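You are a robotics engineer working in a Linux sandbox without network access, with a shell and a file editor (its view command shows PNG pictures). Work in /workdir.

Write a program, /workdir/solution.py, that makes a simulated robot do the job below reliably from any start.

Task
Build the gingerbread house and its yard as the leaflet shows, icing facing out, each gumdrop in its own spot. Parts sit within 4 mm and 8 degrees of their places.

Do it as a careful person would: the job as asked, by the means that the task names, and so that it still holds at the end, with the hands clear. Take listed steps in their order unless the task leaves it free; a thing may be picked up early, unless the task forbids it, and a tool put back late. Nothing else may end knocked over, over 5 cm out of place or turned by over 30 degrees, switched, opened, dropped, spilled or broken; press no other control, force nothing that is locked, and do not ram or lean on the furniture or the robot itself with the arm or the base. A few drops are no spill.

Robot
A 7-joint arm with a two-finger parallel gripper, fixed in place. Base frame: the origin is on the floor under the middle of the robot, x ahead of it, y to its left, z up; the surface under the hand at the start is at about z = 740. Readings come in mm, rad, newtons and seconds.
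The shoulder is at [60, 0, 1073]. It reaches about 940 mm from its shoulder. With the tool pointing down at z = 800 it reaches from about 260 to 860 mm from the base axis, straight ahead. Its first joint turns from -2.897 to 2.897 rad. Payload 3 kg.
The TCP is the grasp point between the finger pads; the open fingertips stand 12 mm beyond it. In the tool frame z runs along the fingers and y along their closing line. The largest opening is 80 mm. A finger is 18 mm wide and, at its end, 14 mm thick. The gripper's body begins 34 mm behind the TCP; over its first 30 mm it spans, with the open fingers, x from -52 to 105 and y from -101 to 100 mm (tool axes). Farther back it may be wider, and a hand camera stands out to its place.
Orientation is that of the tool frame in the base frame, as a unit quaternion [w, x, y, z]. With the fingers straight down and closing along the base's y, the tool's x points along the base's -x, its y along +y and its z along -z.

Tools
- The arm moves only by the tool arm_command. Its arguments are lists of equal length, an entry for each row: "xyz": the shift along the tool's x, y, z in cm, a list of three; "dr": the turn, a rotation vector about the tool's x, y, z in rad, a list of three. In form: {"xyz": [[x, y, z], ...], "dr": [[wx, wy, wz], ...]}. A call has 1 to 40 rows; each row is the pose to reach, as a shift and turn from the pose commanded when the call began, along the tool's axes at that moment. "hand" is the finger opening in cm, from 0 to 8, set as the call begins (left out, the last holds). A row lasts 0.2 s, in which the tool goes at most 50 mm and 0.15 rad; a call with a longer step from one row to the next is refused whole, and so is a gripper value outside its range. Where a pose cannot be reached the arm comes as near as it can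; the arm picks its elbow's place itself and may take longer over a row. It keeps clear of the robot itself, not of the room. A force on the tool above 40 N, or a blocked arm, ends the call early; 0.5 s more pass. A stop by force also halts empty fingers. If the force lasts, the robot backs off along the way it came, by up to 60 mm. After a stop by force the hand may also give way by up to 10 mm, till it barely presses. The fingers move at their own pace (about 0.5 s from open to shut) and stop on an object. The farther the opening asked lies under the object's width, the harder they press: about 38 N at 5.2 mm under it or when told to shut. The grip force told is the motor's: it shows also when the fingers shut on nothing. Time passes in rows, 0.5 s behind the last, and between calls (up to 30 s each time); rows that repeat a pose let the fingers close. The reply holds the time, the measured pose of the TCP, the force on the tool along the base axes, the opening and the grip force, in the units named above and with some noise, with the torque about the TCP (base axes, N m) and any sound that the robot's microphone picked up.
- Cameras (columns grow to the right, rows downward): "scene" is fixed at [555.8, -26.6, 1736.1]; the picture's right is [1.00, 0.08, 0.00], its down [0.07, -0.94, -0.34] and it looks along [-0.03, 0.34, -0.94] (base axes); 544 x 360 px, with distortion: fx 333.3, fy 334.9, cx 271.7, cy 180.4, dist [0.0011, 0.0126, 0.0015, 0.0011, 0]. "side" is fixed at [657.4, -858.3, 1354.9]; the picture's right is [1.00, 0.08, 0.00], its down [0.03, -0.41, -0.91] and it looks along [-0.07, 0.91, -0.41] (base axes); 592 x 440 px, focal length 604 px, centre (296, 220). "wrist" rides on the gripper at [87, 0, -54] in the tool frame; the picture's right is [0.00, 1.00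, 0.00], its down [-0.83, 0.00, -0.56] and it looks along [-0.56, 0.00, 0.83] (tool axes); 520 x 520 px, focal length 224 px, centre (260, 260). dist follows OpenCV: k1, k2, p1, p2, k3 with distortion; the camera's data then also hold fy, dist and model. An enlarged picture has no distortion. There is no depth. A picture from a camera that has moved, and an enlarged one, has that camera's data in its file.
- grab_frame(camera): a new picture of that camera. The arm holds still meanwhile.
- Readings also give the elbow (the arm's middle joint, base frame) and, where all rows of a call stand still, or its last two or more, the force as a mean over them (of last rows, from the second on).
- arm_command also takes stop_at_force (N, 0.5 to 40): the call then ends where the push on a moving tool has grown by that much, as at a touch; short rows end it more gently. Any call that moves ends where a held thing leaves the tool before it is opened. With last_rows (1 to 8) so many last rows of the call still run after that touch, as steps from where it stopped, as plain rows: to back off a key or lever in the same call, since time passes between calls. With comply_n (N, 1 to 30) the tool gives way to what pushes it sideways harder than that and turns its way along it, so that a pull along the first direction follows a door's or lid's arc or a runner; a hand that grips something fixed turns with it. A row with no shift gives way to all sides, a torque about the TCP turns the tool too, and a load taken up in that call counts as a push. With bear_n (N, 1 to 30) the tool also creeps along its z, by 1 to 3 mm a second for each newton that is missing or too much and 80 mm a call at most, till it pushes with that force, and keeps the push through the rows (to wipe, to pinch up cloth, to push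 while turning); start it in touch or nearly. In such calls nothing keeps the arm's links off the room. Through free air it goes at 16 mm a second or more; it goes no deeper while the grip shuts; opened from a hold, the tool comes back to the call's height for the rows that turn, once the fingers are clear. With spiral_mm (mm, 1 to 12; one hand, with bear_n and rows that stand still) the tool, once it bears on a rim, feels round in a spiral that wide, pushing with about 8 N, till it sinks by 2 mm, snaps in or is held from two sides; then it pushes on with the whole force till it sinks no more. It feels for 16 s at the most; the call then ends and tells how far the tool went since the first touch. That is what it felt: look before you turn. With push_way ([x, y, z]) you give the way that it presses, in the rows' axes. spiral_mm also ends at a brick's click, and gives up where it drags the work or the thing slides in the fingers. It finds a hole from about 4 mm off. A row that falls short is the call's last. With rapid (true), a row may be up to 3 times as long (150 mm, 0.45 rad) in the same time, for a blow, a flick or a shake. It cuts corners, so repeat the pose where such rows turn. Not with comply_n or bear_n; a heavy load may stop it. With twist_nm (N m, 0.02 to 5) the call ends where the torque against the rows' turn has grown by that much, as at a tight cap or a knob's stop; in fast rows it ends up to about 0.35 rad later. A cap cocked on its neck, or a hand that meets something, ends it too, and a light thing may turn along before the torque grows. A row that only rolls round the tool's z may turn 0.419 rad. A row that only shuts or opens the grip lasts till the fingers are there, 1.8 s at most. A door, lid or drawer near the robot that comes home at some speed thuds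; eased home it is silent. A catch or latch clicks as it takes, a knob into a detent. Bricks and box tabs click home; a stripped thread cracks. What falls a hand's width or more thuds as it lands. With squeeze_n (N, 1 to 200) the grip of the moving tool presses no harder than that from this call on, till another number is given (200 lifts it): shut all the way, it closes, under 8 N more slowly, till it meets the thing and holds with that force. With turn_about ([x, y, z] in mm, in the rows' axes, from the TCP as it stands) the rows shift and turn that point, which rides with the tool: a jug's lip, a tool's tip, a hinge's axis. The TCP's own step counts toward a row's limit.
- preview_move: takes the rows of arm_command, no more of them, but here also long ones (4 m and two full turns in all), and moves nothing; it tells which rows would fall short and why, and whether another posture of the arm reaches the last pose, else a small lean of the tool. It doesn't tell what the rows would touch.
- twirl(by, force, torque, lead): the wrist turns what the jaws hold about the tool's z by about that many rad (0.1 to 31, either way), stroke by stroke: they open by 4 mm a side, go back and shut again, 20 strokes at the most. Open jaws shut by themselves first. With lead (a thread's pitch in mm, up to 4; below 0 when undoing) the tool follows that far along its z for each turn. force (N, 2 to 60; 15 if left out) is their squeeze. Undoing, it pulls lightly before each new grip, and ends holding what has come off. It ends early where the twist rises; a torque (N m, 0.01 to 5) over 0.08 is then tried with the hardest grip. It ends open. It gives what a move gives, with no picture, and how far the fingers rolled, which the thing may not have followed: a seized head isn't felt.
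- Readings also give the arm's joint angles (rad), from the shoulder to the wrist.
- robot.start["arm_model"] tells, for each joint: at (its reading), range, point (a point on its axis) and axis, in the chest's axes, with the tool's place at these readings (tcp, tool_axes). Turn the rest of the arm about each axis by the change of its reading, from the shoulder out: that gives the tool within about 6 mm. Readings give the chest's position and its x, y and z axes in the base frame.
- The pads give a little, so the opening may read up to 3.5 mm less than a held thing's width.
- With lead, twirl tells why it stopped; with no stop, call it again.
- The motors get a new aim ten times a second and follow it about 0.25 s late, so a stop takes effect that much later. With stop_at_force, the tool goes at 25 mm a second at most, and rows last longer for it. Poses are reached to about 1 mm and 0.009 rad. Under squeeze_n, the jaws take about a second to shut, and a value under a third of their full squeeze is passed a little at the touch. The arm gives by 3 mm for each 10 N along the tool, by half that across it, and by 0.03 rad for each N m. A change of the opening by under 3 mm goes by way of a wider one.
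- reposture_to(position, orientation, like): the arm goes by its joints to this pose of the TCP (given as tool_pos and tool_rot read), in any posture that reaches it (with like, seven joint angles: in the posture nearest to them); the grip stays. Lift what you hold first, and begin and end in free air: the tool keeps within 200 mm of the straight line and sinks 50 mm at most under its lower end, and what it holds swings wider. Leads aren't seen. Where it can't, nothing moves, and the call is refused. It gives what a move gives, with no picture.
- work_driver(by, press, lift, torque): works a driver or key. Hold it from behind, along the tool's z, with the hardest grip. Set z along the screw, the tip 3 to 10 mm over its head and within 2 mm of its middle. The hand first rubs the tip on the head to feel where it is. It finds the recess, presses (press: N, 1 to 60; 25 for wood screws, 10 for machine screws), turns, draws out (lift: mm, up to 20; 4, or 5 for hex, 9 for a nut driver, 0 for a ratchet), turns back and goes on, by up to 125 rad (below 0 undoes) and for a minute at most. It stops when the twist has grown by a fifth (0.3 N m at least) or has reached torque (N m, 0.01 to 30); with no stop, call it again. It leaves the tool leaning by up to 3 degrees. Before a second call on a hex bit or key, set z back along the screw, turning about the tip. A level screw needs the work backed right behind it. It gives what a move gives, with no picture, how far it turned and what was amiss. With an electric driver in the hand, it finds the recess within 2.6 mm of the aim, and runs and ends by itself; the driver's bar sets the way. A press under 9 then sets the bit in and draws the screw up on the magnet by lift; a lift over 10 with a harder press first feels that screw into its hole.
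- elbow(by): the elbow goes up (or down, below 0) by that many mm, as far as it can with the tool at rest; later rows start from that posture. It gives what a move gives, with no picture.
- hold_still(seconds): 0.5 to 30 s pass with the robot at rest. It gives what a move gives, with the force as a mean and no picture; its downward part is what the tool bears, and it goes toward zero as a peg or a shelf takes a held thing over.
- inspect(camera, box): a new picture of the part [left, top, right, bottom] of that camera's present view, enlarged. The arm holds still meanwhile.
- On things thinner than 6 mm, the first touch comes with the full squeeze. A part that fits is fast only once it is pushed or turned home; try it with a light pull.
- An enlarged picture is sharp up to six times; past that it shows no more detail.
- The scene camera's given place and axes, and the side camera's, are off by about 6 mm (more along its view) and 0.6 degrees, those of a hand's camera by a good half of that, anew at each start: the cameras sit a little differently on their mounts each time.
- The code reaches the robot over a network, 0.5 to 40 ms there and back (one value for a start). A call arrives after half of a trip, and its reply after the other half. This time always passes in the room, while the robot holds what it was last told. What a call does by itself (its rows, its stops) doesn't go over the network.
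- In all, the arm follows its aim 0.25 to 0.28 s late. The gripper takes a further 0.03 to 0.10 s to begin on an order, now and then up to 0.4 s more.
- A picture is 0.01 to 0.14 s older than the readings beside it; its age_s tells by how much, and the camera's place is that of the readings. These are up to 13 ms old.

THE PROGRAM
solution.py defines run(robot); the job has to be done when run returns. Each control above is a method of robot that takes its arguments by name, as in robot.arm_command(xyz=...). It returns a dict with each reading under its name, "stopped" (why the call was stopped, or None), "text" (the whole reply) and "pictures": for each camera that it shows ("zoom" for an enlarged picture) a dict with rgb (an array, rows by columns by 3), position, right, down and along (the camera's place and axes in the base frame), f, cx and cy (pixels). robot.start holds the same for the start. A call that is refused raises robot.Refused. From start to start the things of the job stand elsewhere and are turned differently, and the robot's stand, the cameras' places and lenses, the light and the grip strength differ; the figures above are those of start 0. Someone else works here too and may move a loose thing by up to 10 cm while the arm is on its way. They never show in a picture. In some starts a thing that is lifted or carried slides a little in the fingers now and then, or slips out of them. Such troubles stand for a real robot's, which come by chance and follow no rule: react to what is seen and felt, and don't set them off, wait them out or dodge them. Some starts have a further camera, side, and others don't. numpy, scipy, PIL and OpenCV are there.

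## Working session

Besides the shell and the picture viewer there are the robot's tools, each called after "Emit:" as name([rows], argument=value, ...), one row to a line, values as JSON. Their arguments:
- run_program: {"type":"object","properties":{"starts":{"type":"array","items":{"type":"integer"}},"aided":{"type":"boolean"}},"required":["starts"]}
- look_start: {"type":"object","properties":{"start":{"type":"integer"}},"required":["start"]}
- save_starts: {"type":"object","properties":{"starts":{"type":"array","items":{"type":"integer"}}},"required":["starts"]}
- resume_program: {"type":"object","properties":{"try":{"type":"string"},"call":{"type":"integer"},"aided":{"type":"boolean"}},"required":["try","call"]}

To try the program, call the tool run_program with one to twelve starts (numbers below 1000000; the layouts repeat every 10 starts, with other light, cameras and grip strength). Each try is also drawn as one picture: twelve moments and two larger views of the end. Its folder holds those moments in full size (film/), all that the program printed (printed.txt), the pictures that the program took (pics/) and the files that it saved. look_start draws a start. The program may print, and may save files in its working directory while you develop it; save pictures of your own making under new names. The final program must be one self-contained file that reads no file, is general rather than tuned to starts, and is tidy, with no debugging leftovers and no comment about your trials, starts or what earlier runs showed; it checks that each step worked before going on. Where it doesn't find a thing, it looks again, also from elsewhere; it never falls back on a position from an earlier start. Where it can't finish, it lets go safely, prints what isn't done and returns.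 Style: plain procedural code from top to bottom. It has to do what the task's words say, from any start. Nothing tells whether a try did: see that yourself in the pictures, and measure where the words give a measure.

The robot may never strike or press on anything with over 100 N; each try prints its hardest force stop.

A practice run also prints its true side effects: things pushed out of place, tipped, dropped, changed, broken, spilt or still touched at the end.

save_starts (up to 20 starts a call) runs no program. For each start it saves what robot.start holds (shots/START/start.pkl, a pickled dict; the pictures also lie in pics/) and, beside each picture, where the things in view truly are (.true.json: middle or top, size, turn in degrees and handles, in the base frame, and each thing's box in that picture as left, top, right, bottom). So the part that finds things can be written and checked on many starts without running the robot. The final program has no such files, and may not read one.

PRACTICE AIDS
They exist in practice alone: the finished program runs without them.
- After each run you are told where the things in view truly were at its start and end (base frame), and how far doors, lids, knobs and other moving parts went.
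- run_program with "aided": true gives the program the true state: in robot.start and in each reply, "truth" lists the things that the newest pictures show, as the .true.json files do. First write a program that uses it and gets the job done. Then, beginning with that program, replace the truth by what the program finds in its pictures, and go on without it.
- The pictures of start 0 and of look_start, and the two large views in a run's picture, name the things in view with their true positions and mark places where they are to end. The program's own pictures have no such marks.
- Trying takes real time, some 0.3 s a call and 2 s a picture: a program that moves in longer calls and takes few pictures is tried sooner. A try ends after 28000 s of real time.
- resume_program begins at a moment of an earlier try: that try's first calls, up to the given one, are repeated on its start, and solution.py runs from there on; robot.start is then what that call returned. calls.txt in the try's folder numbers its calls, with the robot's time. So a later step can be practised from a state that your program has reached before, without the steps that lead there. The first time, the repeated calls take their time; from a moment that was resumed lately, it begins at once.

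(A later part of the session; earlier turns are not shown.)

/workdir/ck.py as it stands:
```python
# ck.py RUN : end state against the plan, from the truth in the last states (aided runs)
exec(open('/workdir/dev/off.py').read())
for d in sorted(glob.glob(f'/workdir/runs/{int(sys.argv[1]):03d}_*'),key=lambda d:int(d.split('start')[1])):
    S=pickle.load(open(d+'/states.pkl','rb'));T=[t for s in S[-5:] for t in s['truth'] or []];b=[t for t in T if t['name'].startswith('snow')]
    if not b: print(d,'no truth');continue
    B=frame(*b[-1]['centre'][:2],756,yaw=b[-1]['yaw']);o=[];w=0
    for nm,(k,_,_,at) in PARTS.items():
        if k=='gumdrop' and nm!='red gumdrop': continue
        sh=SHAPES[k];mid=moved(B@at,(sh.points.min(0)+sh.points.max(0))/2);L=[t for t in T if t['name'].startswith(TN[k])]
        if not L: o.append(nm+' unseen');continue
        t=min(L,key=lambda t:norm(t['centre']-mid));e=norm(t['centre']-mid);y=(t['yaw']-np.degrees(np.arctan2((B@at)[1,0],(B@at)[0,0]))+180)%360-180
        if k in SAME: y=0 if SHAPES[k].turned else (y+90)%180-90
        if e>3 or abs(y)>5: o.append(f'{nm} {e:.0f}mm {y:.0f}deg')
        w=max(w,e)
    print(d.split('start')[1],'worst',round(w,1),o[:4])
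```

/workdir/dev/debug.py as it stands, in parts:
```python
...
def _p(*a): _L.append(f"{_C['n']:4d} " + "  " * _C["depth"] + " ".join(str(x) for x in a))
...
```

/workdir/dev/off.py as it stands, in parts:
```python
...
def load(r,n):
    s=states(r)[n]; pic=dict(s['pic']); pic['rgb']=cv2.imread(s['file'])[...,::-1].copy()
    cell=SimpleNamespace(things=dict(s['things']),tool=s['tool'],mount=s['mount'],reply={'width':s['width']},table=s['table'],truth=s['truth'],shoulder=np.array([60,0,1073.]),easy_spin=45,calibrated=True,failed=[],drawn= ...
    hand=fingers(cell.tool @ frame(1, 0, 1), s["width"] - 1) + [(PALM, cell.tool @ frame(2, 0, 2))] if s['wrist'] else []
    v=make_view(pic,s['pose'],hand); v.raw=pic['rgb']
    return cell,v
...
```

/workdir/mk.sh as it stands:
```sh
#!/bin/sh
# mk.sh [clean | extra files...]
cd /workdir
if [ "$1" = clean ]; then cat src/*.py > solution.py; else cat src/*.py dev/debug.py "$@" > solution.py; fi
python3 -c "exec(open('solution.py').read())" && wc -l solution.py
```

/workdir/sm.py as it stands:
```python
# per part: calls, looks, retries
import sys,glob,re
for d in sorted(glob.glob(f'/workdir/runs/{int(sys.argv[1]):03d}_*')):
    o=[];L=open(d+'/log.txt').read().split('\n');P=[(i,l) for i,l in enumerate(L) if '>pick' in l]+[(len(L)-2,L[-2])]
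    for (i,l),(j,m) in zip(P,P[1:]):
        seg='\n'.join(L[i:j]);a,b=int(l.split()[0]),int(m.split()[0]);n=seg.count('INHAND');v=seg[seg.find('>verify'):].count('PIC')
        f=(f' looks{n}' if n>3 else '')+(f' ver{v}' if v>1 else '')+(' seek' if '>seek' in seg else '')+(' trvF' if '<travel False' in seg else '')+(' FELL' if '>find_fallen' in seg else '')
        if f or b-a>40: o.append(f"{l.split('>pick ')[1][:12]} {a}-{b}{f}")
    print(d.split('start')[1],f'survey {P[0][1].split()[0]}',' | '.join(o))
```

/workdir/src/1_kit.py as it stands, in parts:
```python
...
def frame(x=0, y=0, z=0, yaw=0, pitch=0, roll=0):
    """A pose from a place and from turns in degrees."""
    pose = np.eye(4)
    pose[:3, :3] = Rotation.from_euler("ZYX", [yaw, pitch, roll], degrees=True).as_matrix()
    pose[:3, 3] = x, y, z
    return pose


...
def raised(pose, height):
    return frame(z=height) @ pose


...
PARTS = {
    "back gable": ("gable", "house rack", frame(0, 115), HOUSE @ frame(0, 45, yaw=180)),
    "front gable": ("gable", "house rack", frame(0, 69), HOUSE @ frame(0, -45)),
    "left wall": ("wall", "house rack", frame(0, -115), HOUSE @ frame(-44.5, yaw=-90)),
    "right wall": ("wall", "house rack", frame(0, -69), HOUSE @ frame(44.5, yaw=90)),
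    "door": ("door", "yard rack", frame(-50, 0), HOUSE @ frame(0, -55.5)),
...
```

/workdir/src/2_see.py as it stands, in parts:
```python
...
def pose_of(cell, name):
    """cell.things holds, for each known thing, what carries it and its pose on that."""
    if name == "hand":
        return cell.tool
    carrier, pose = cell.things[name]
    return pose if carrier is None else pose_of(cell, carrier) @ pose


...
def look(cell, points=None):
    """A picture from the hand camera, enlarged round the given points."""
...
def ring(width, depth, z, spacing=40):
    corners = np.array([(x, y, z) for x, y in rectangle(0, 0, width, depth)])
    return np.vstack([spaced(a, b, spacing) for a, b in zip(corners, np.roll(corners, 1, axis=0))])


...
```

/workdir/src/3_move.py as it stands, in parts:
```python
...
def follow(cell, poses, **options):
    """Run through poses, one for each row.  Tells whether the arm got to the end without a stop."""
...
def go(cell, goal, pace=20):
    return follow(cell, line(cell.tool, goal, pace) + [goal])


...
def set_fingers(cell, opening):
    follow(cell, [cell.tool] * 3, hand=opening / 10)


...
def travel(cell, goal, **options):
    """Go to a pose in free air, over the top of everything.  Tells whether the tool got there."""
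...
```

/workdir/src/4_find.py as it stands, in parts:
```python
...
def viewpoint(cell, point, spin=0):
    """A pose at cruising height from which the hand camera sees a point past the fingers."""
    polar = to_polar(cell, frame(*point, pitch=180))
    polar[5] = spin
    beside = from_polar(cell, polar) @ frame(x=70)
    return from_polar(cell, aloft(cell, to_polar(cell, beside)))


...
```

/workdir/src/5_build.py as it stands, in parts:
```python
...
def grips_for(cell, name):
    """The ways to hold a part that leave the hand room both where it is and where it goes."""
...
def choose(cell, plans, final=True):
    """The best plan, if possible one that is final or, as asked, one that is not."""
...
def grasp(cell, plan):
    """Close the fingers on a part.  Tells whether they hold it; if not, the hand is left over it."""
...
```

Emit:
run_program(starts=[2,6,9,10,11,12,13,14,15,16,17,18], aided=true)

```text
start 2: the program ran to its end; ended at 777 s after 504 calls; force stops 0; side effects: none; picture: runs/017_start2/film.png
truly, at the start (base frame, mm): snow board middle [589.0, 262.0, 748.0], turned -115.0 degrees; side wall cookie middle [375.0, 403.0, 778.0], turned -43.0 degrees; gable cookie middle [502.0, 537.0, 803.0], turned -43.0 degrees; roof cookie middle [438.0, 470.0, 786.0], turned -43.0 degrees; fence cookie middle [765.0, 100.0, 766.0], turned -34.0 degrees; peppermint stick middle [840.0, 122.0, 776.0], turned -34.0 degrees; side wall cookie middle [407.0, 437.0, 778.0], turned -43.0 degrees; gable cookie middle [533.0, 570.0, 803.0], turned -43.0 degrees; roof cookie middle [470.0, 504.0, 786.0], turned -43.0 degrees; fence cookie middle [840.0, 50.0, 766.0], turned -34.0 degrees; peppermint stick middle [881.0, 94.0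, 776.0], turned -34.0 degrees; door cookie middle [794.0, 153.0, 773.0], turned -34.0 degrees; forked tree cookie middle [831.0, 200.0, 783.0], turned -34.0 degrees; pointed tree cookie middle [906.0, 150.0, 790.0], turned -34.0 degrees; candy chimney middle [657.0, -54.0, 760.0], turned 157.0 degrees; red gumdrop middle [647.0, 28.0, 751.0], turned 79.0 degrees
truly, at the end (base frame, mm): snow board middle [589.0, 262.0, 748.0], turned -115.0 degrees; side wall cookie middle [653.0, 315.0, 778.0], turned 155.0 degrees; gable cookie middle [592.0, 294.0, 803.0], turned -115.0 degrees; roof cookie middle [620.0, 245.0, 833.0], turned -25.0 degrees; fence cookie middle [547.0, 376.0, 766.0], turned -115.0 degrees; peppermint stick middle [573.0, 337.0, 776.0], turned -25.0 degrees; side wall cookie middle [615.0, 234.0, 778.0], turned -25.0 degrees; gable cookie middle [674.0, 255.0, 803.0], turned 65.0 degrees; roof cookie middle [647.0, 303.0, 833.0], turned 155.0 degrees; fence cookie middle [501.0, 276.0, 766.0], turned -115.0 degrees; peppermint stick middle [546.0, 281.0, 776.0], turned -56.0 degrees; door cookie middle [584.0, 298.0, 773.0], turned -115.0 degrees; forked tree cookie middle [551.0, 183.0, 783.0], turned -115.0 degrees; pointed tree cookie middle [552.0, 183.0, 800.0], turned -25.0 degrees; candy chimney middle [632.0, 275.0, 877.0], turned -115.0 degrees; red gumdrop middle [596.0, 390.0, 761.0], turned 114.0 degrees
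real 740 cpu 72

start 6: the program ran to its end; ended at 786 s after 509 calls; force stops 0; side effects: none; picture: runs/017_start6/film.png
truly, at the start (base frame, mm): snow board middle [487.0, 212.0, 748.0], turned -136.0 degrees; side wall cookie middle [295.0, 354.0, 778.0], turned -52.0 degrees; gable cookie middle [440.0, 468.0, 803.0], turned -52.0 degrees; roof cookie middle [367.0, 411.0, 786.0], turned -52.0 degrees; fence cookie middle [620.0, 22.0, 766.0], turned -75.0 degrees; peppermint stick middle [691.0, -11.0, 776.0], turned -75.0 degrees; side wall cookie middle [331.0, 383.0, 778.0], turned -52.0 degrees; gable cookie middle [476.0, 496.0, 803.0], turned -52.0 degrees; roof cookie middle [404.0, 440.0, 786.0], turned -52.0 degrees; fence cookie middle [643.0, -65.0, 766.0], turned -75.0 degrees; peppermint stick middle [704.0, -59.0, 776.0], turned -75.0 degrees; door cookie middle [677.0, 42.0, 773.0], turned -75.0 degrees; forked tree cookie middle [736.0, 53.0, 783.0], turned -75.0 degrees; pointed tree cookie middle [759.0, -34.0, 790.0], turned -75.0 degrees; candy chimney middle [481.0, 15.0, 760.0], turned -149.0 degrees; red gumdrop middle [888.0, 5.0, 751.0], turned 40.0 degrees
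truly, at the end (base frame, mm): snow board middle [487.0, 212.0, 748.0], turned -136.0 degrees; side wall cookie middle [565.0, 239.0, 778.0], turned 134.0 degrees; gable cookie middle [501.0, 240.0, 803.0], turned -136.0 degrees; roof cookie middle [510.0, 186.0, 833.0], turned -46.0 degrees; fence cookie middle [489.0, 334.0, 766.0], turned -136.0 degrees; peppermint stick middle [499.0, 289.0, 776.0], turned -45.0 degrees; side wall cookie middle [501.0, 177.0, 778.0], turned -46.0 degrees; gable cookie middle [564.0, 175.0, 803.0], turned 44.0 degrees; roof cookie middle [556.0, 229.0, 833.0], turned 134.0 degrees; fence cookie middle [409.0, 257.0, 766.0], turned -136.0 degrees; peppermint stick middle [453.0, 246.0, 776.0], turned -46.0 degrees; door cookie middle [495.0, 248.0, 773.0], turned -136.0 degrees; forked tree cookie middle [424.0, 151.0, 783.0], turned -136.0 degrees; pointed tree cookie middle [424.0, 151.0, 800.0], turned -46.0 degrees; candy chimney middle [533.0, 208.0, 877.0], turned -136.0 degrees; red gumdrop middle [538.0, 329.0, 761.0], turned -7.0 degrees
real 801 cpu 89

start 9: the program ran to its end; ended at 793 s after 500 calls; force stops 0; side effects: none; picture: runs/017_start9/film.png
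truly, at the start (base frame, mm): snow board middle [528.0, 238.0, 748.0], turned 146.0 degrees; side wall cookie middle [301.0, 389.0, 778.0], turned -45.0 degrees; gable cookie middle [432.0, 518.0, 803.0], turned -45.0 degrees; roof cookie middle [367.0, 454.0, 786.0], turned -45.0 degrees; fence cookie middle [764.0, 62.0, 766.0], turned -21.0 degrees; peppermint stick middle [833.0, 100.0, 776.0], turned -21.0 degrees; side wall cookie middle [334.0, 421.0, 778.0], turned -45.0 degrees; gable cookie middle [465.0, 551.0, 803.0], turned -45.0 degrees; roof cookie middle [399.0, 486.0, 786.0], turned -45.0 degrees; fence cookie middle [848.0, 30.0, 766.0], turned -21.0 degrees; peppermint stick middle [879.0, 82.0, 776.0], turned -21.0 degrees; door cookie middle [781.0, 120.0, 773.0], turned -21.0 degrees; forked tree cookie middle [808.0, 174.0, 783.0], turned -21.0 degrees; pointed tree cookie middle [892.0, 142.0, 790.0], turned -21.0 degrees; candy chimney middle [647.0, -58.0, 760.0], turned 39.0 degrees; red gumdrop middle [610.0, 13.0, 751.0], turned 51.0 degrees
truly, at the end (base frame, mm): snow board middle [528.0, 238.0, 748.0], turned 146.0 degrees; side wall cookie middle [570.0, 167.0, 778.0], turned 56.0 degrees; gable cookie middle [558.0, 230.0, 803.0], turned 146.0 degrees; roof cookie middle [506.0, 210.0, 833.0], turned -123.0 degrees; fence cookie middle [647.0, 263.0, 766.0], turned -34.0 degrees; peppermint stick middle [605.0, 244.0, 776.0], turned -93.0 degrees; side wall cookie middle [496.0, 217.0, 778.0], turned -124.0 degrees; gable cookie middle [508.0, 155.0, 803.0], turned -34.0 degrees; roof cookie middle [560.0, 175.0, 833.0], turned 57.0 degrees; fence cookie middle [554.0, 324.0, 766.0], turned 146.0 degrees; peppermint stick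 middle [553.0, 278.0, 776.0], turned -124.0 degrees; door cookie middle [564.0, 239.0, 773.0], turned 147.0 degrees; forked tree cookie middle [455.0, 287.0, 783.0], turned -34.0 degrees; pointed tree cookie middle [455.0, 287.0, 800.0], turned -125.0 degrees; candy chimney middle [533.0, 192.0, 877.0], turned 147.0 degrees; red gumdrop middle [653.0, 213.0, 761.0], turned 76.0 degrees
real 737 cpu 75

start 10: the program ran to its end; ended at 852 s after 593 calls; force stops 0; side effects: none; picture: runs/017_start10/film.png
truly, at the start (base frame, mm): snow board middle [526.0, 258.0, 748.0], turned -45.0 degrees; side wall cookie middle [306.0, 403.0, 778.0], turned -42.0 degrees; gable cookie middle [429.0, 540.0, 803.0], turned -42.0 degrees; roof cookie middle [367.0, 471.0, 786.0], turned -42.0 degrees; fence cookie middle [731.0, 181.0, 766.0], turned -50.0 degrees; peppermint stick middle [809.0, 181.0, 776.0], turned -50.0 degrees; side wall cookie middle [337.0, 437.0, 778.0], turned -42.0 degrees; gable cookie middle [460.0, 574.0, 803.0], turned -42.0 degrees; roof cookie middle [398.0, 506.0, 786.0], turned -42.0 degrees; fence cookie middle [788.0, 112.0, 766.0], turned -50.0 degrees; peppermint stick middle [841.0, 143.0, 776.0], turned -50.0 degrees; door cookie middle [774.0, 224.0, 773.0], turned -50.0 degrees; forked tree cookie middle [823.0, 258.0, 783.0], turned -50.0 degrees; pointed tree cookie middle [881.0, 189.0, 790.0], turned -50.0 degrees; candy chimney middle [651.0, -42.0, 760.0], turned 79.0 degrees; red gumdrop middle [550.0, 46.0, 751.0], turned 13.0 degrees
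truly, at the end (base frame, mm): snow board middle [526.0, 258.0, 748.0], turned -45.0 degrees; side wall cookie middle [499.0, 336.0, 778.0], turned -135.0 degrees; gable cookie middle [498.0, 272.0, 803.0], turned -45.0 degrees; roof cookie middle [553.0, 282.0, 833.0], turned 45.0 degrees; fence cookie middle [405.0, 258.0, 766.0], turned -45.0 degrees; peppermint stick middle [450.0, 268.0, 776.0], turned -15.0 degrees; side wall cookie middle [561.0, 272.0, 778.0], turned 45.0 degrees; gable cookie middle [562.0, 336.0, 803.0], turned 135.0 degrees; roof cookie middle [507.0, 326.0, 833.0], turned -135.0 degrees; fence cookie middle [483.0, 180.0, 766.0], turned -45.0 degrees; peppermint stick middle [493.0, 225.0, 776.0], turned 15.0 degrees; door cookie middle [490.0, 265.0, 773.0], turned -45.0 degrees; forked tree cookie middle [589.0, 196.0, 783.0], turned -46.0 degrees; pointed tree cookie middle [588.0, 195.0, 800.0], turned 45.0 degrees; candy chimney middle [530.0, 304.0, 877.0], turned 135.0 degrees; red gumdrop middle [409.0, 308.0, 761.0], turned 57.0 degrees
real 817 cpu 81

start 11: the program ran to its end; ended at 113 s after 75 calls; force stops 0; side effects: none; picture: runs/017_start11/film.png
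truly, at the start (base frame, mm): snow board middle [258.0, 452.0, 748.0], turned 101.0 degrees; side wall cookie middle [-13.0, 429.0, 778.0], turned -11.0 degrees; gable cookie middle [23.0, 609.0, 803.0], turned -11.0 degrees; roof cookie middle [5.0, 519.0, 786.0], turned -11.0 degrees; fence cookie middle [459.0, 470.0, 766.0], turned 3.0 degrees; peppermint stick middle [506.0, 532.0, 776.0], turned 3.0 degrees; side wall cookie middle [-4.0, 474.0, 778.0], turned -11.0 degrees; gable cookie middle [32.0, 654.0, 803.0], turned -11.0 degrees; roof cookie middle [14.0, 564.0, 786.0], turned -11.0 degrees; fence cookie middle [549.0, 475.0, 766.0], turned 3.0 degrees; peppermint stick middle [556.0, 535.0, 776.0], turned 3.0 degrees; door cookie middle [451.0, 529.0, 773.0], turned 3.0 degrees; forked tree cookie middle [453.0, 589.0, 783.0], turned 3.0 degrees; pointed tree cookie middle [543.0, 594.0, 790.0], turned 3.0 degrees; candy chimney middle [457.0, 658.0, 760.0], turned -47.0 degrees; red gumdrop middle [679.0, 479.0, 751.0], turned -51.0 degrees
truly, at the end (base frame, mm): snow board middle [258.0, 452.0, 748.0], turned 101.0 degrees; side wall cookie middle [-13.0, 429.0, 778.0], turned -11.0 degrees; gable cookie middle [40.0, 664.0, 759.0], turned -12.0 degrees; roof cookie middle [5.0, 519.0, 786.0], turned -11.0 degrees; fence cookie middle [459.0, 470.0, 766.0], turned 3.0 degrees; peppermint stick middle [506.0, 532.0, 776.0], turned 3.0 degrees; side wall cookie middle [-4.0, 474.0, 778.0], turned -11.0 degrees; gable cookie middle [185.0, 408.0, 803.0], turned -80.0 degrees; roof cookie middle [14.0, 564.0, 786.0], turned -11.0 degrees; fence cookie middle [549.0, 475.0, 766.0], turned 3.0 degrees; peppermint stick middle [556.0, 535.0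, 776.0], turned 3.0 degrees; door cookie middle [451.0, 529.0, 773.0], turned 3.0 degrees; forked tree cookie middle [453.0, 589.0, 783.0], turned 3.0 degrees; pointed tree cookie middle [543.0, 594.0, 790.0], turned 3.0 degrees; candy chimney middle [457.0, 658.0, 760.0], turned -47.0 degrees; red gumdrop middle [679.0, 479.0, 751.0], turned -51.0 degrees
Stopped: the front gable fell after 1
real 81 cpu 5

start 12: the program ran to its end; ended at 752 s after 491 calls; force stops 0; side effects: none; picture: runs/017_start12/film.png
truly, at the start (base frame, mm): snow board middle [589.0, 262.0, 748.0], turned -115.0 degrees; side wall cookie middle [375.0, 403.0, 778.0], turned -43.0 degrees; gable cookie middle [502.0, 537.0, 803.0], turned -43.0 degrees; roof cookie middle [438.0, 470.0, 786.0], turned -43.0 degrees; fence cookie middle [765.0, 100.0, 766.0], turned -34.0 degrees; peppermint stick middle [840.0, 122.0, 776.0], turned -34.0 degrees; side wall cookie middle [407.0, 437.0, 778.0], turned -43.0 degrees; gable cookie middle [533.0, 570.0, 803.0], turned -43.0 degrees; roof cookie middle [470.0, 504.0, 786.0], turned -43.0 degrees; fence cookie middle [840.0, 50.0, 766.0], turned -34.0 degrees; peppermint stick middle [881.0, 94.0, 776.0], turned -34.0 degrees; door cookie middle [794.0, 153.0, 773.0], turned -34.0 degrees; forked tree cookie middle [831.0, 200.0, 783.0], turned -34.0 degrees; pointed tree cookie middle [906.0, 150.0, 790.0], turned -34.0 degrees; candy chimney middle [657.0, -54.0, 760.0], turned 157.0 degrees; red gumdrop middle [647.0, 28.0, 751.0], turned 79.0 degrees
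truly, at the end (base frame, mm): snow board middle [589.0, 262.0, 748.0], turned -115.0 degrees; side wall cookie middle [652.0, 315.0, 778.0], turned 155.0 degrees; gable cookie middle [592.0, 293.0, 803.0], turned -115.0 degrees; roof cookie middle [620.0, 245.0, 833.0], turned -25.0 degrees; fence cookie middle [547.0, 376.0, 766.0], turned -115.0 degrees; peppermint stick middle [572.0, 337.0, 776.0], turned -26.0 degrees; side wall cookie middle [614.0, 235.0, 778.0], turned -25.0 degrees; gable cookie middle [674.0, 255.0, 803.0], turned 65.0 degrees; roof cookie middle [646.0, 303.0, 833.0], turned 155.0 degrees; fence cookie middle [500.0, 277.0, 766.0], turned -115.0 degrees; peppermint stick middle [546.0, 281.0, 776.0], turned -55.0 degrees; door cookie middle [583.0, 298.0, 773.0], turned -115.0 degrees; forked tree cookie middle [551.0, 182.0, 783.0], turned -115.0 degrees; pointed tree cookie middle [551.0, 182.0, 800.0], turned -25.0 degrees; candy chimney middle [633.0, 274.0, 877.0], turned -115.0 degrees; red gumdrop middle [596.0, 390.0, 761.0], turned 114.0 degrees
real 735 cpu 71

start 13: the program ran to its end; ended at 791 s after 508 calls; force stops 0; side effects: none; picture: runs/017_start13/film.png
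truly, at the start (base frame, mm): snow board middle [535.0, 148.0, 748.0], turned -42.0 degrees; side wall cookie middle [274.0, 279.0, 778.0], turned -38.0 degrees; gable cookie middle [387.0, 424.0, 803.0], turned -38.0 degrees; roof cookie middle [330.0, 351.0, 786.0], turned -38.0 degrees; fence cookie middle [668.0, -9.0, 766.0], turned -44.0 degrees; peppermint stick middle [746.0, -2.0, 776.0], turned -44.0 degrees; side wall cookie middle [302.0, 315.0, 778.0], turned -38.0 degrees; gable cookie middle [415.0, 460.0, 803.0], turned -38.0 degrees; roof cookie middle [359.0, 388.0, 786.0], turned -38.0 degrees; fence cookie middle [732.0, -72.0, 766.0], turned -44.0 degrees; peppermint stick middle [781.0, -37.0, 776.0], turned -44.0 degrees; door cookie middle [707.0, 37.0, 773.0], turned -44.0 degrees; forked tree cookie middle [752.0, 76.0, 783.0], turned -44.0 degrees; pointed tree cookie middle [816.0, 13.0, 790.0], turned -44.0 degrees; candy chimney middle [865.0, -129.0, 760.0], turned -169.0 degrees; red gumdrop middle [522.0, -42.0, 751.0], turned -143.0 degrees
truly, at the end (base frame, mm): snow board middle [535.0, 148.0, 748.0], turned -42.0 degrees; side wall cookie middle [504.0, 224.0, 778.0], turned -132.0 degrees; gable cookie middle [506.0, 160.0, 803.0], turned -42.0 degrees; roof cookie middle [561.0, 173.0, 833.0], turned 48.0 degrees; fence cookie middle [414.0, 141.0, 766.0], turned -42.0 degrees; peppermint stick middle [458.0, 154.0, 776.0], turned 18.0 degrees; side wall cookie middle [570.0, 164.0, 778.0], turned 48.0 degrees; gable cookie middle [567.0, 227.0, 803.0], turned 138.0 degrees; roof cookie middle [513.0, 215.0, 833.0], turned -132.0 degrees; fence cookie middle [496.0, 67.0, 766.0], turned -42.0 degrees; peppermint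 stick middle [504.0, 112.0, 776.0], turned 18.0 degrees; door cookie middle [499.0, 153.0, 773.0], turned -42.0 degrees; forked tree cookie middle [600.0, 89.0, 783.0], turned -42.0 degrees; pointed tree cookie middle [600.0, 89.0, 800.0], turned 49.0 degrees; candy chimney middle [537.0, 194.0, 877.0], turned -42.0 degrees; red gumdrop middle [416.0, 192.0, 761.0], turned -96.0 degrees
real 743 cpu 68

start 14: the program ran to its end; ended at 786 s after 490 calls; force stops 0; side effects: none; picture: runs/017_start14/film.png
truly, at the start (base frame, mm): snow board middle [503.0, 248.0, 748.0], turned 61.0 degrees; side wall cookie middle [182.0, 315.0, 778.0], turned -47.0 degrees; gable cookie middle [317.0, 441.0, 803.0], turned -47.0 degrees; roof cookie middle [249.0, 378.0, 786.0], turned -47.0 degrees; fence cookie middle [549.0, -1.0, 766.0], turned -54.0 degrees; peppermint stick middle [627.0, -5.0, 776.0], turned -54.0 degrees; side wall cookie middle [216.0, 346.0, 778.0], turned -47.0 degrees; gable cookie middle [350.0, 472.0, 803.0], turned -47.0 degrees; roof cookie middle [283.0, 409.0, 786.0], turned -47.0 degrees; fence cookie middle [602.0, -73.0, 766.0], turned -54.0 degrees; peppermint stick middle [656.0, -46.0, 776.0], turned -54.0 degrees; door cookie middle [594.0, 39.0, 773.0], turned -54.0 degrees; forked tree cookie middle [645.0, 70.0, 783.0], turned -54.0 degrees; pointed tree cookie middle [699.0, -2.0, 790.0], turned -54.0 degrees; candy chimney middle [515.0, -103.0, 760.0], turned 130.0 degrees; red gumdrop middle [796.0, -215.0, 751.0], turned 31.0 degrees
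truly, at the end (base frame, mm): snow board middle [503.0, 248.0, 748.0], turned 61.0 degrees; side wall cookie middle [437.0, 199.0, 778.0], turned -28.0 degrees; gable cookie middle [498.0, 217.0, 803.0], turned 61.0 degrees; roof cookie middle [474.0, 267.0, 833.0], turned 151.0 degrees; fence cookie middle [538.0, 132.0, 766.0], turned 61.0 degrees; peppermint stick middle [515.0, 173.0, 776.0], turned -29.0 degrees; side wall cookie middle [480.0, 278.0, 778.0], turned 151.0 degrees; gable cookie middle [419.0, 260.0, 803.0], turned -119.0 degrees; roof cookie middle [443.0, 211.0, 833.0], turned -29.0 degrees; fence cookie middle [591.0, 229.0, 766.0], turned 62.0 degrees; peppermint stick middle [545.0, 227.0, 776.0], turned -28.0 degrees; door cookie middle [507.0, 212.0, 773.0], turned 61.0 degrees; forked tree cookie middle [546.0, 326.0, 783.0], turned 62.0 degrees; pointed tree cookie middle [546.0, 326.0, 800.0], turned -28.0 degrees; candy chimney middle [459.0, 238.0, 877.0], turned -119.0 degrees; red gumdrop middle [490.0, 122.0, 761.0], turned 153.0 degrees
real 757 cpu 88

start 15: the program ran to its end; ended at 805 s after 509 calls; force stops 0; side effects: none; picture: runs/017_start15/film.png
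truly, at the start (base frame, mm): snow board middle [506.0, 257.0, 748.0], turned -46.0 degrees; side wall cookie middle [253.0, 366.0, 778.0], turned -46.0 degrees; gable cookie middle [385.0, 495.0, 803.0], turned -46.0 degrees; roof cookie middle [319.0, 431.0, 786.0], turned -46.0 degrees; fence cookie middle [654.0, 86.0, 766.0], turned -48.0 degrees; peppermint stick middle [732.0, 89.0, 776.0], turned -48.0 degrees; side wall cookie middle [286.0, 399.0, 778.0], turned -46.0 degrees; gable cookie middle [418.0, 527.0, 803.0], turned -46.0 degrees; roof cookie middle [352.0, 463.0, 786.0], turned -46.0 degrees; fence cookie middle [714.0, 19.0, 766.0], turned -48.0 degrees; peppermint stick middle [766.0, 52.0, 776.0], turned -48.0 degrees; door cookie middle [695.0, 130.0, 773.0], turned -48.0 degrees; forked tree cookie middle [743.0, 166.0, 783.0], turned -48.0 degrees; pointed tree cookie middle [804.0, 99.0, 790.0], turned -48.0 degrees; candy chimney middle [601.0, -118.0, 760.0], turned -150.0 degrees; red gumdrop middle [300.0, 207.0, 751.0], turned 5.0 degrees
truly, at the end (base frame, mm): snow board middle [506.0, 257.0, 748.0], turned -46.0 degrees; side wall cookie middle [480.0, 335.0, 778.0], turned -136.0 degrees; gable cookie middle [478.0, 271.0, 803.0], turned -46.0 degrees; roof cookie middle [533.0, 280.0, 833.0], turned 43.0 degrees; fence cookie middle [386.0, 259.0, 766.0], turned -46.0 degrees; peppermint stick middle [430.0, 269.0, 776.0], turned 14.0 degrees; side wall cookie middle [541.0, 270.0, 778.0], turned 44.0 degrees; gable cookie middle [544.0, 334.0, 803.0], turned 134.0 degrees; roof cookie middle [489.0, 326.0, 833.0], turned -137.0 degrees; fence cookie middle [461.0, 179.0, 766.0], turned -46.0 degrees; peppermint stick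 middle [472.0, 224.0, 776.0], turned 13.0 degrees; door cookie middle [470.0, 265.0, 773.0], turned -47.0 degrees; forked tree cookie middle [566.0, 193.0, 783.0], turned -46.0 degrees; pointed tree cookie middle [566.0, 193.0, 800.0], turned 45.0 degrees; candy chimney middle [512.0, 303.0, 877.0], turned -47.0 degrees; red gumdrop middle [390.0, 309.0, 761.0], turned 109.0 degrees
real 785 cpu 82

start 16: the program ran to its end; ended at 760 s after 491 calls; force stops 0; side effects: none; picture: runs/017_start16/film.png
truly, at the start (base frame, mm): snow board middle [487.0, 212.0, 748.0], turned -136.0 degrees; side wall cookie middle [295.0, 354.0, 778.0], turned -52.0 degrees; gable cookie middle [440.0, 468.0, 803.0], turned -52.0 degrees; roof cookie middle [368.0, 411.0, 786.0], turned -52.0 degrees; fence cookie middle [620.0, 22.0, 766.0], turned -75.0 degrees; peppermint stick middle [691.0, -11.0, 776.0], turned -75.0 degrees; side wall cookie middle [331.0, 383.0, 778.0], turned -52.0 degrees; gable cookie middle [476.0, 496.0, 803.0], turned -52.0 degrees; roof cookie middle [404.0, 439.0, 786.0], turned -52.0 degrees; fence cookie middle [643.0, -65.0, 766.0], turned -75.0 degrees; peppermint stick middle [704.0, -59.0, 776.0], turned -75.0 degrees; door cookie middle [677.0, 42.0, 773.0], turned -75.0 degrees; forked tree cookie middle [736.0, 53.0, 783.0], turned -75.0 degrees; pointed tree cookie middle [759.0, -34.0, 790.0], turned -75.0 degrees; candy chimney middle [481.0, 15.0, 760.0], turned -149.0 degrees; red gumdrop middle [888.0, 5.0, 751.0], turned 40.0 degrees
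truly, at the end (base frame, mm): snow board middle [487.0, 212.0, 748.0], turned -136.0 degrees; side wall cookie middle [565.0, 239.0, 778.0], turned 134.0 degrees; gable cookie middle [501.0, 240.0, 803.0], turned -136.0 degrees; roof cookie middle [510.0, 185.0, 833.0], turned -46.0 degrees; fence cookie middle [488.0, 333.0, 766.0], turned -136.0 degrees; peppermint stick middle [498.0, 289.0, 776.0], turned -46.0 degrees; side wall cookie middle [501.0, 177.0, 778.0], turned -46.0 degrees; gable cookie middle [564.0, 175.0, 803.0], turned 44.0 degrees; roof cookie middle [555.0, 230.0, 833.0], turned 134.0 degrees; fence cookie middle [409.0, 256.0, 766.0], turned -136.0 degrees; peppermint stick middle [454.0, 245.0, 776.0], turned -47.0 degrees; door cookie middle [494.0, 248.0, 773.0], turned -136.0 degrees; forked tree cookie middle [423.0, 151.0, 783.0], turned -136.0 degrees; pointed tree cookie middle [423.0, 151.0, 800.0], turned -46.0 degrees; candy chimney middle [533.0, 207.0, 877.0], turned -136.0 degrees; red gumdrop middle [538.0, 329.0, 761.0], turned -7.0 degrees
real 735 cpu 80

start 17: the program ran to its end; ended at 529 s after 326 calls; force stops 0; side effects: none; picture: runs/017_start17/film.png
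truly, at the start (base frame, mm): snow board middle [243.0, 562.0, 748.0], turned 2.0 degrees; side wall cookie middle [-24.0, 403.0, 778.0], turned -5.0 degrees; gable cookie middle [-8.0, 587.0, 803.0], turned -5.0 degrees; roof cookie middle [-16.0, 495.0, 786.0], turned -5.0 degrees; fence cookie middle [499.0, 501.0, 766.0], turned 7.0 degrees; peppermint stick middle [541.0, 567.0, 776.0], turned 7.0 degrees; side wall cookie middle [-20.0, 449.0, 778.0], turned -5.0 degrees; gable cookie middle [-4.0, 633.0, 803.0], turned -5.0 degrees; roof cookie middle [-12.0, 541.0, 786.0], turned -5.0 degrees; fence cookie middle [588.0, 512.0, 766.0], turned 7.0 degrees; peppermint stick middle [590.0, 573.0, 776.0], turned 7.0 degrees; door cookie middle [486.0, 560.0, 773.0], turned 7.0 degrees; forked tree cookie middle [484.0, 620.0, 783.0], turned 7.0 degrees; pointed tree cookie middle [573.0, 631.0, 790.0], turned 7.0 degrees; candy chimney middle [323.0, 394.0, 760.0], turned 89.0 degrees; red gumdrop middle [568.0, 431.0, 751.0], turned -87.0 degrees
truly, at the end (base frame, mm): snow board middle [243.0, 562.0, 748.0], turned 2.0 degrees; side wall cookie middle [167.0, 594.0, 778.0], turned -88.0 degrees; gable cookie middle [214.0, 550.0, 803.0], turned 2.0 degrees; roof cookie middle [244.0, 598.0, 833.0], turned 92.0 degrees; fence cookie middle [499.0, 501.0, 766.0], turned 7.0 degrees; peppermint stick middle [541.0, 567.0, 776.0], turned 7.0 degrees; side wall cookie middle [256.0, 598.0, 778.0], turned 92.0 degrees; gable cookie middle [210.0, 641.0, 803.0], turned -178.0 degrees; roof cookie middle [180.0, 594.0, 833.0], turned -88.0 degrees; fence cookie middle [588.0, 512.0, 766.0], turned 7.0 degrees; peppermint stick middle [590.0, 573.0, 776.0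], turned 7.0 degrees; door cookie middle [214.0, 540.0, 773.0], turned 2.0 degrees; forked tree cookie middle [484.0, 620.0, 783.0], turned 7.0 degrees; pointed tree cookie middle [573.0, 631.0, 790.0], turned 7.0 degrees; candy chimney middle [322.0, 398.0, 760.0], turned 90.0 degrees; red gumdrop middle [126.0, 510.0, 761.0], turned -145.0 degrees
Stopped: the chimney fell after 11
real 517 cpu 51

start 18: the program ran to its end; ended at 842 s after 523 calls; force stops 0; side effects: none; picture: runs/017_start18/film.png
truly, at the start (base frame, mm): snow board middle [357.0, 573.0, 748.0], turned 93.0 degrees; side wall cookie middle [134.0, 334.0, 778.0], turned 3.0 degrees; gable cookie middle [125.0, 518.0, 803.0], turned 3.0 degrees; roof cookie middle [130.0, 426.0, 786.0], turned 3.0 degrees; fence cookie middle [544.0, 375.0, 766.0], turned -2.0 degrees; peppermint stick middle [596.0, 433.0, 776.0], turned -2.0 degrees; side wall cookie middle [132.0, 380.0, 778.0], turned 3.0 degrees; gable cookie middle [123.0, 564.0, 803.0], turned 3.0 degrees; roof cookie middle [127.0, 472.0, 786.0], turned 3.0 degrees; fence cookie middle [634.0, 372.0, 766.0], turned -2.0 degrees; peppermint stick middle [646.0, 431.0, 776.0], turned -2.0 degrees; door cookie middle [541.0, 435.0, 773.0], turned -2.0 degrees; forked tree cookie middle [549.0, 495.0, 783.0], turned -2.0 degrees; pointed tree cookie middle [639.0, 491.0, 790.0], turned -2.0 degrees; candy chimney middle [727.0, 392.0, 760.0], turned 27.0 degrees; red gumdrop middle [559.0, 578.0, 751.0], turned -12.0 degrees
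truly, at the end (base frame, mm): snow board middle [357.0, 573.0, 748.0], turned 93.0 degrees; side wall cookie middle [326.0, 497.0, 778.0], turned 3.0 degrees; gable cookie middle [369.0, 543.0, 803.0], turned 93.0 degrees; roof cookie middle [322.0, 573.0, 833.0], turned -177.0 degrees; fence cookie middle [447.0, 492.0, 766.0], turned 93.0 degrees; peppermint stick middle [408.0, 515.0, 776.0], turned 33.0 degrees; side wall cookie middle [321.0, 586.0, 778.0], turned -177.0 degrees; gable cookie middle [279.0, 539.0, 803.0], turned -87.0 degrees; roof cookie middle [325.0, 509.0, 833.0], turned 3.0 degrees; fence cookie middle [442.0, 602.0, 766.0], turned 93.0 degrees; peppermint stick middle [404.0, 576.0, 776.0], turned 63.0 degrees; door cookie middle [379.0, 543.0, 773.0], turned 93.0 degrees; forked tree cookie middle [353.0, 661.0, 783.0], turned 93.0 degrees; pointed tree cookie middle [352.0, 661.0, 800.0], turned -176.0 degrees; candy chimney middle [324.0, 541.0, 877.0], turned 93.0 degrees; red gumdrop middle [411.0, 457.0, 761.0], turned -131.0 degrees
real 812 cpu 97
```

```bash
cd /workdir; python3 ck.py 17 | cut -c1-60 | tr '\n' ';'; echo; sed -i "s/if v>1 else/if v>1 and 'right fence' not in l else/" sm.py; python3 sm.py 17; python3 lg.py 17.11 61 75 | cut -c1-200; python3 lg.py 17.17 316 322 | cut -c1-200; cat slides.py | head -20
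```

```text
2 worst 1.6 [];6 worst 1.3 [];9 worst 1.6 [];10 worst 1.2 [];11 worst 376.1 ['front gable 90mm 179deg', 'left wall 257mm ;12 worst 1.4 [];13 worst 1.4 [];14 worst 2.3 [];15 worst 1.7 [];16 worst 0.9 [];17 worst 361.4 ['chimney 255mm 88deg', 'forked tree 163mm 5d;18 worst 1.3 [];
10 survey 34 front gable 56-119 looks8 | door 175-207 ver2 | left stick 431-483 | right stick 483-532
11 survey 38 front gable 60-75 FELL
12 survey 34 door 133-169 ver2 | green gumdro 194-226 looks4
13 survey 36 back gable 36-76 looks5 | door 150-185 ver2 | left stick 400-428 ver2
14 survey 34 door 142-180 ver3
15 survey 36 door 141-181 ver2
16 survey 36 back gable 36-62 looks4 | door 139-172 ver2
17 survey 37 door 142-177 ver2 | chimney 311-326 FELL
18 survey 40 door 152-185 ver3 | purple gumdr 185-225 seek
2 survey 34 back gable 34-69 looks4 | door 151-186 ver2 | yellow gumdr 232-259 looks4
6 survey 34 door 148-188 ver2 | red gumdrop 259-282 looks4
9 survey 36 door 134-168 ver4
61 <cheapest front gable cost 0.6 grip [0. 0. 80. 180. -10. 180.] board 0.0 True
62 . 26 [23.1 607.5 895.2] F [0.3 0.5 -0.7] w 21.3 {h2.1}
63 fit house rack 6 [0.02 -0.01 -0.07] share 0.86 
64 . 2 [23.3 608.6 879.4] F [0.4 0.1 0.4] w 21.3
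65 . 12 [22.9 609.9 834.7] F [0.0 0.0 -0.5] w 21.3 {s5}
66 <settle True [-0.57 -0.49 0.11 -0.08 -0.3 0.05] n=1
67 . 3 [23.6 608.4 835.8] F [0.9 -0.5 0.0] w 6.6 {h0.0} 
68 . 10 [23.0 608.8 896.0] F [0.1 0.1 0.1] w 0.1 T[5.1 32.6 -63.3] 40
68 >place front gable 
69 >find_fallen front gable
70 . 20 [27.6 539.8 1029.9] F [0.4 0.4 -0.3] w 79.9 {h8} T[76.3 -21.2 -255. ] 90 
73 . 15 [98.0 544.2 1030.2] F [0.2 0.5 0.1] w 79.9 {h8} T[-115.2 140. -178.8] 0 
316 . 12 [323.4 394.0 772.7] F [0.2 0.2 -0.6] w 36.4 {s5}
317 <settle True [-0.19 0.42 0.79 -0.24 0.41 0.07] n=1
318 . 3 [322.6 394.3 772.5] F [-0.7 -0.3 -0.5] w 21.8 {h0.0} 
319 . 10 [321.0 395.5 831.0] F [0.2 -0.4 0.2] w 0.0 STOP  10: the held thing left the tool; the commanded pose is now the measured one T[2.7 -1.2 -60.1] 0 
319 >place chimney 
320 >find_fallen chimney
321 . 12 [281.7 337.8 1030.2] F [-0.4 -0.2 0.5] w 79.9 {h8} T[71.2 0.4 -259.7] 0 
import sys,glob,re,numpy as np
for d in sorted(glob.glob(f'/workdir/runs/{int(sys.argv[1]):03d}_*')):
    prev=None;pl=''
    for l in open(d+'/log.txt'):
        if '>pick' in l: nm=l.split('>pick')[1].strip(); prev=np.zeros(3); k=0
        m=re.search(r' T\[([^]]*)\] (\d+)',l)
        if m and len(sys.argv)>2:
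            t=np.array(m[1].split(),float)
            if np.linalg.norm(t-prev)>2.2 and k<4: k+=1;print(d.split('start')[1],nm,l.split()[0],'z',re.search(r'([\d.]+)\] F',l)[1],'T',t,'tilt',m[2],'prev',prev)
            prev=t
        if 'INHAND' in l:
            v=np.array(re.search(r'\[([^]]*)\]',l)[1].split(),float)
            if np.linalg.norm(v)>2 and k<4: k+=1;print('   ',d.split('start')[1],nm,l.split()[0],v[::2].round(1),l.split('share')[1].strip())
```

```bash
cd /workdir && python3 - <<'E'
import json,glob
for t in json.load(open(glob.glob('shots/0/pics/*scene*.true.json')[0])) if True else []:
    if isinstance(t,dict) and t['name'][:4] in('roof','side','gabl'): print(t['name'],t.get('size'))
E
cat > dev/x3.py <<'E'

def build_order(cell):
    k = int(abs(pose_of(cell, "board")[0, 3]) + 0.5)
    cell.rng = np.random.default_rng(k)
    g = {589: 0, 487: 1, 528: 2, 503: 3}[min((589, 487, 528, 503), key=lambda v: abs(v - k))]
    return [["back gable", "left wall", "left fence", "pointed tree", "chimney", "red gumdrop", "green gumdrop"],
            ["front gable", "right wall", "door", "right stick", "chimney", "red gumdrop"],
            ["left roof", "left wall", "forked tree", "right fence", "red gumdrop", "back gable"],
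            ["right roof", "back gable", "left stick", "door", "pointed tree", "chimney"]][g]
def install(cell, name):
    plan = choose(cell, grips_for(cell, name))
    if not grasp(cell, plan): return
    h = cell.rng.uniform(35, 60); t = cell.tool
    follow(cell, [raised(t, z) for z in (2, 4, 7, 10, 14, 22)] + [raised(t, h) @ frame(y=cell.rng.choice([-2, 2]), roll=cell.rng.normal() * 2, pitch=cell.rng.normal() * (25 if PARTS[name][1] is None else 2))] * 1, rapid=True)
    set_fingers(cell, plan.width + 10)
    p = pose_of(cell, name)[:3, 3]; del cell.things[name]; _p("DROP", name, p.round().tolist())
    go(cell, raised(cell.tool, 60))
    for spin in (-90, 0, 90, 180):
        travel(cell, viewpoint(cell, p, spin), hand=8); look(cell, p + ring(260, 260, 0))
E
./mk.sh dev/x3.py
```

```text
1321 solution.py
```

Emit:
run_program(starts=[2,6,9,14], aided=true)

```text
start 2: the program ran to its end; ended at 230 s after 129 calls; force stops 0; side effects: gb red is still touched; picture: runs/018_start2/film.png
truly, at the start (base frame, mm): snow board middle [589.0, 262.0, 748.0], turned -115.0 degrees; side wall cookie middle [375.0, 403.0, 778.0], turned -43.0 degrees; gable cookie middle [502.0, 537.0, 803.0], turned -43.0 degrees; roof cookie middle [438.0, 470.0, 786.0], turned -43.0 degrees; fence cookie middle [765.0, 100.0, 766.0], turned -34.0 degrees; peppermint stick middle [840.0, 122.0, 776.0], turned -34.0 degrees; side wall cookie middle [407.0, 437.0, 778.0], turned -43.0 degrees; gable cookie middle [533.0, 570.0, 803.0], turned -43.0 degrees; roof cookie middle [470.0, 504.0, 786.0], turned -43.0 degrees; fence cookie middle [840.0, 50.0, 766.0], turned -34.0 degrees; peppermint stick middle [881.0, 94.0, 776.0], turned -34.0 degrees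; door cookie middle [794.0, 153.0, 773.0], turned -34.0 degrees; forked tree cookie middle [831.0, 200.0, 783.0], turned -34.0 degrees; pointed tree cookie middle [906.0, 150.0, 790.0], turned -34.0 degrees; candy chimney middle [657.0, -54.0, 760.0], turned 157.0 degrees; red gumdrop middle [647.0, 28.0, 751.0], turned 79.0 degrees
truly, at the end (base frame, mm): snow board middle [589.0, 262.0, 748.0], turned -115.0 degrees; side wall cookie middle [353.0, 379.0, 755.0], turned -43.0 degrees; gable cookie middle [502.0, 537.0, 803.0], turned -43.0 degrees; roof cookie middle [438.0, 470.0, 786.0], turned -43.0 degrees; fence cookie middle [764.0, 100.0, 766.0], turned -34.0 degrees; peppermint stick middle [839.0, 122.0, 776.0], turned -34.0 degrees; side wall cookie middle [407.0, 437.0, 778.0], turned -43.0 degrees; gable cookie middle [533.0, 571.0, 803.0], turned -43.0 degrees; roof cookie middle [470.0, 504.0, 786.0], turned -43.0 degrees; fence cookie middle [839.0, 50.0, 766.0], turned -34.0 degrees; peppermint stick middle [882.0, 91.0, 776.0], turned -32.0 degrees; door cookie middle [794.0, 153.0, 773.0], turned -34.0 degrees; forked tree cookie middle [831.0, 200.0, 783.0], turned -34.0 degrees; pointed tree cookie middle [875.0, 119.0, 759.0], turned -39.0 degrees; candy chimney middle [612.0, -11.0, 760.0], turned 160.0 degrees; red gumdrop middle [647.0, 28.0, 751.0], turned 79.0 degrees
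Stopped: row 7 steps farther than a row can; nothing moved after 0
real 143 cpu 16

start 6: the program ran to its end; ended at 213 s after 117 calls; force stops 0; side effects: gb chimney is still touched; picture: runs/018_start6/film.png
truly, at the start (base frame, mm): snow board middle [487.0, 212.0, 748.0], turned -136.0 degrees; side wall cookie middle [295.0, 354.0, 778.0], turned -52.0 degrees; gable cookie middle [440.0, 468.0, 803.0], turned -52.0 degrees; roof cookie middle [367.0, 411.0, 786.0], turned -52.0 degrees; fence cookie middle [620.0, 22.0, 766.0], turned -75.0 degrees; peppermint stick middle [691.0, -11.0, 776.0], turned -75.0 degrees; side wall cookie middle [331.0, 383.0, 778.0], turned -52.0 degrees; gable cookie middle [476.0, 496.0, 803.0], turned -52.0 degrees; roof cookie middle [404.0, 440.0, 786.0], turned -52.0 degrees; fence cookie middle [643.0, -65.0, 766.0], turned -75.0 degrees; peppermint stick middle [704.0, -59.0, 776.0], turned -75.0 degrees; door cookie middle [677.0, 42.0, 773.0], turned -75.0 degrees; forked tree cookie middle [736.0, 53.0, 783.0], turned -75.0 degrees; pointed tree cookie middle [759.0, -34.0, 790.0], turned -75.0 degrees; candy chimney middle [481.0, 15.0, 760.0], turned -149.0 degrees; red gumdrop middle [888.0, 5.0, 751.0], turned 40.0 degrees
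truly, at the end (base frame, mm): snow board middle [487.0, 212.0, 748.0], turned -136.0 degrees; side wall cookie middle [293.0, 352.0, 779.0], turned -52.0 degrees; gable cookie middle [439.0, 468.0, 803.0], turned -51.0 degrees; roof cookie middle [367.0, 411.0, 786.0], turned -52.0 degrees; fence cookie middle [620.0, 22.0, 766.0], turned -75.0 degrees; peppermint stick middle [691.0, -11.0, 776.0], turned -75.0 degrees; side wall cookie middle [315.0, 369.0, 775.0], turned -52.0 degrees; gable cookie middle [476.0, 497.0, 803.0], turned -52.0 degrees; roof cookie middle [404.0, 440.0, 786.0], turned -52.0 degrees; fence cookie middle [643.0, -65.0, 766.0], turned -75.0 degrees; peppermint stick middle [678.0, -67.0, 761.0], turned -74.0 degrees; door cookie middle [676.0, 42.0, 773.0], turned -75.0 degrees; forked tree cookie middle [736.0, 53.0, 783.0], turned -75.0 degrees; pointed tree cookie middle [759.0, -34.0, 790.0], turned -75.0 degrees; candy chimney middle [481.0, 15.0, 761.0], turned -149.0 degrees; red gumdrop middle [888.0, 5.0, 751.0], turned 40.0 degrees
Stopped: row 7 steps farther than a row can; nothing moved after 0
real 125 cpu 10

start 9: the program ran to its end; ended at 279 s after 148 calls; force stops 0; side effects: none; picture: runs/018_start9/film.png
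truly, at the start (base frame, mm): snow board middle [528.0, 238.0, 748.0], turned 146.0 degrees; side wall cookie middle [301.0, 389.0, 778.0], turned -45.0 degrees; gable cookie middle [432.0, 518.0, 803.0], turned -45.0 degrees; roof cookie middle [367.0, 454.0, 786.0], turned -45.0 degrees; fence cookie middle [764.0, 62.0, 766.0], turned -21.0 degrees; peppermint stick middle [833.0, 100.0, 776.0], turned -21.0 degrees; side wall cookie middle [334.0, 421.0, 778.0], turned -45.0 degrees; gable cookie middle [465.0, 551.0, 803.0], turned -45.0 degrees; roof cookie middle [399.0, 486.0, 786.0], turned -45.0 degrees; fence cookie middle [848.0, 30.0, 766.0], turned -21.0 degrees; peppermint stick middle [879.0, 82.0, 776.0], turned -21.0 degrees; door cookie middle [781.0, 120.0, 773.0], turned -21.0 degrees; forked tree cookie middle [808.0, 174.0, 783.0], turned -21.0 degrees; pointed tree cookie middle [892.0, 142.0, 790.0], turned -21.0 degrees; candy chimney middle [647.0, -58.0, 760.0], turned 39.0 degrees; red gumdrop middle [610.0, 13.0, 751.0], turned 51.0 degrees
truly, at the end (base frame, mm): snow board middle [528.0, 238.0, 748.0], turned 146.0 degrees; side wall cookie middle [280.0, 364.0, 755.0], turned -45.0 degrees; gable cookie middle [432.0, 518.0, 803.0], turned -45.0 degrees; roof cookie middle [367.0, 454.0, 786.0], turned -45.0 degrees; fence cookie middle [764.0, 61.0, 766.0], turned -21.0 degrees; peppermint stick middle [833.0, 99.0, 776.0], turned -21.0 degrees; side wall cookie middle [334.0, 421.0, 778.0], turned -45.0 degrees; gable cookie middle [474.0, 551.0, 813.0], turned -46.0 degrees; roof cookie middle [397.0, 488.0, 796.0], turned -44.0 degrees; fence cookie middle [848.0, 29.0, 766.0], turned -22.0 degrees; peppermint stick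 middle [879.0, 81.0, 776.0], turned -21.0 degrees; door cookie middle [781.0, 119.0, 773.0], turned -21.0 degrees; forked tree cookie middle [822.0, 207.0, 756.0], turned -22.0 degrees; pointed tree cookie middle [892.0, 141.0, 790.0], turned -21.0 degrees; candy chimney middle [647.0, -58.0, 760.0], turned 39.0 degrees; red gumdrop middle [601.0, 25.0, 751.0], turned 52.0 degrees
real 163 cpu 14

start 14: the program ran to its end; ended at 250 s after 137 calls; force stops 0; side effects: gb chimney is still touched; picture: runs/018_start14/film.png
truly, at the start (base frame, mm): snow board middle [503.0, 248.0, 748.0], turned 61.0 degrees; side wall cookie middle [182.0, 315.0, 778.0], turned -47.0 degrees; gable cookie middle [317.0, 441.0, 803.0], turned -47.0 degrees; roof cookie middle [249.0, 378.0, 786.0], turned -47.0 degrees; fence cookie middle [549.0, -1.0, 766.0], turned -54.0 degrees; peppermint stick middle [627.0, -5.0, 776.0], turned -54.0 degrees; side wall cookie middle [216.0, 346.0, 778.0], turned -47.0 degrees; gable cookie middle [350.0, 472.0, 803.0], turned -47.0 degrees; roof cookie middle [283.0, 409.0, 786.0], turned -47.0 degrees; fence cookie middle [602.0, -73.0, 766.0], turned -54.0 degrees; peppermint stick middle [656.0, -46.0, 776.0], turned -54.0 degrees; door cookie middle [594.0, 39.0, 773.0], turned -54.0 degrees; forked tree cookie middle [645.0, 70.0, 783.0], turned -54.0 degrees; pointed tree cookie middle [699.0, -2.0, 790.0], turned -54.0 degrees; candy chimney middle [515.0, -103.0, 760.0], turned 130.0 degrees; red gumdrop middle [796.0, -215.0, 751.0], turned 31.0 degrees
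truly, at the end (base frame, mm): snow board middle [503.0, 248.0, 748.0], turned 61.0 degrees; side wall cookie middle [182.0, 315.0, 778.0], turned -47.0 degrees; gable cookie middle [317.0, 441.0, 803.0], turned -47.0 degrees; roof cookie middle [246.0, 375.0, 796.0], turned -48.0 degrees; fence cookie middle [549.0, -1.0, 766.0], turned -54.0 degrees; peppermint stick middle [603.0, -19.0, 761.0], turned -53.0 degrees; side wall cookie middle [216.0, 346.0, 778.0], turned -47.0 degrees; gable cookie middle [350.0, 472.0, 803.0], turned -47.0 degrees; roof cookie middle [283.0, 409.0, 786.0], turned -47.0 degrees; fence cookie middle [602.0, -74.0, 766.0], turned -54.0 degrees; peppermint stick middle [656.0, -46.0, 776.0], turned -53.0 degrees; door cookie middle [597.0, 35.0, 776.0], turned -54.0 degrees; forked tree cookie middle [645.0, 70.0, 783.0], turned -54.0 degrees; pointed tree cookie middle [733.0, 27.0, 754.0], turned -48.0 degrees; candy chimney middle [515.0, -103.0, 761.0], turned 130.0 degrees; red gumdrop middle [796.0, -215.0, 751.0], turned 31.0 degrees
Stopped: row 7 steps farther than a row can; nothing moved after 0
real 147 cpu 13
```

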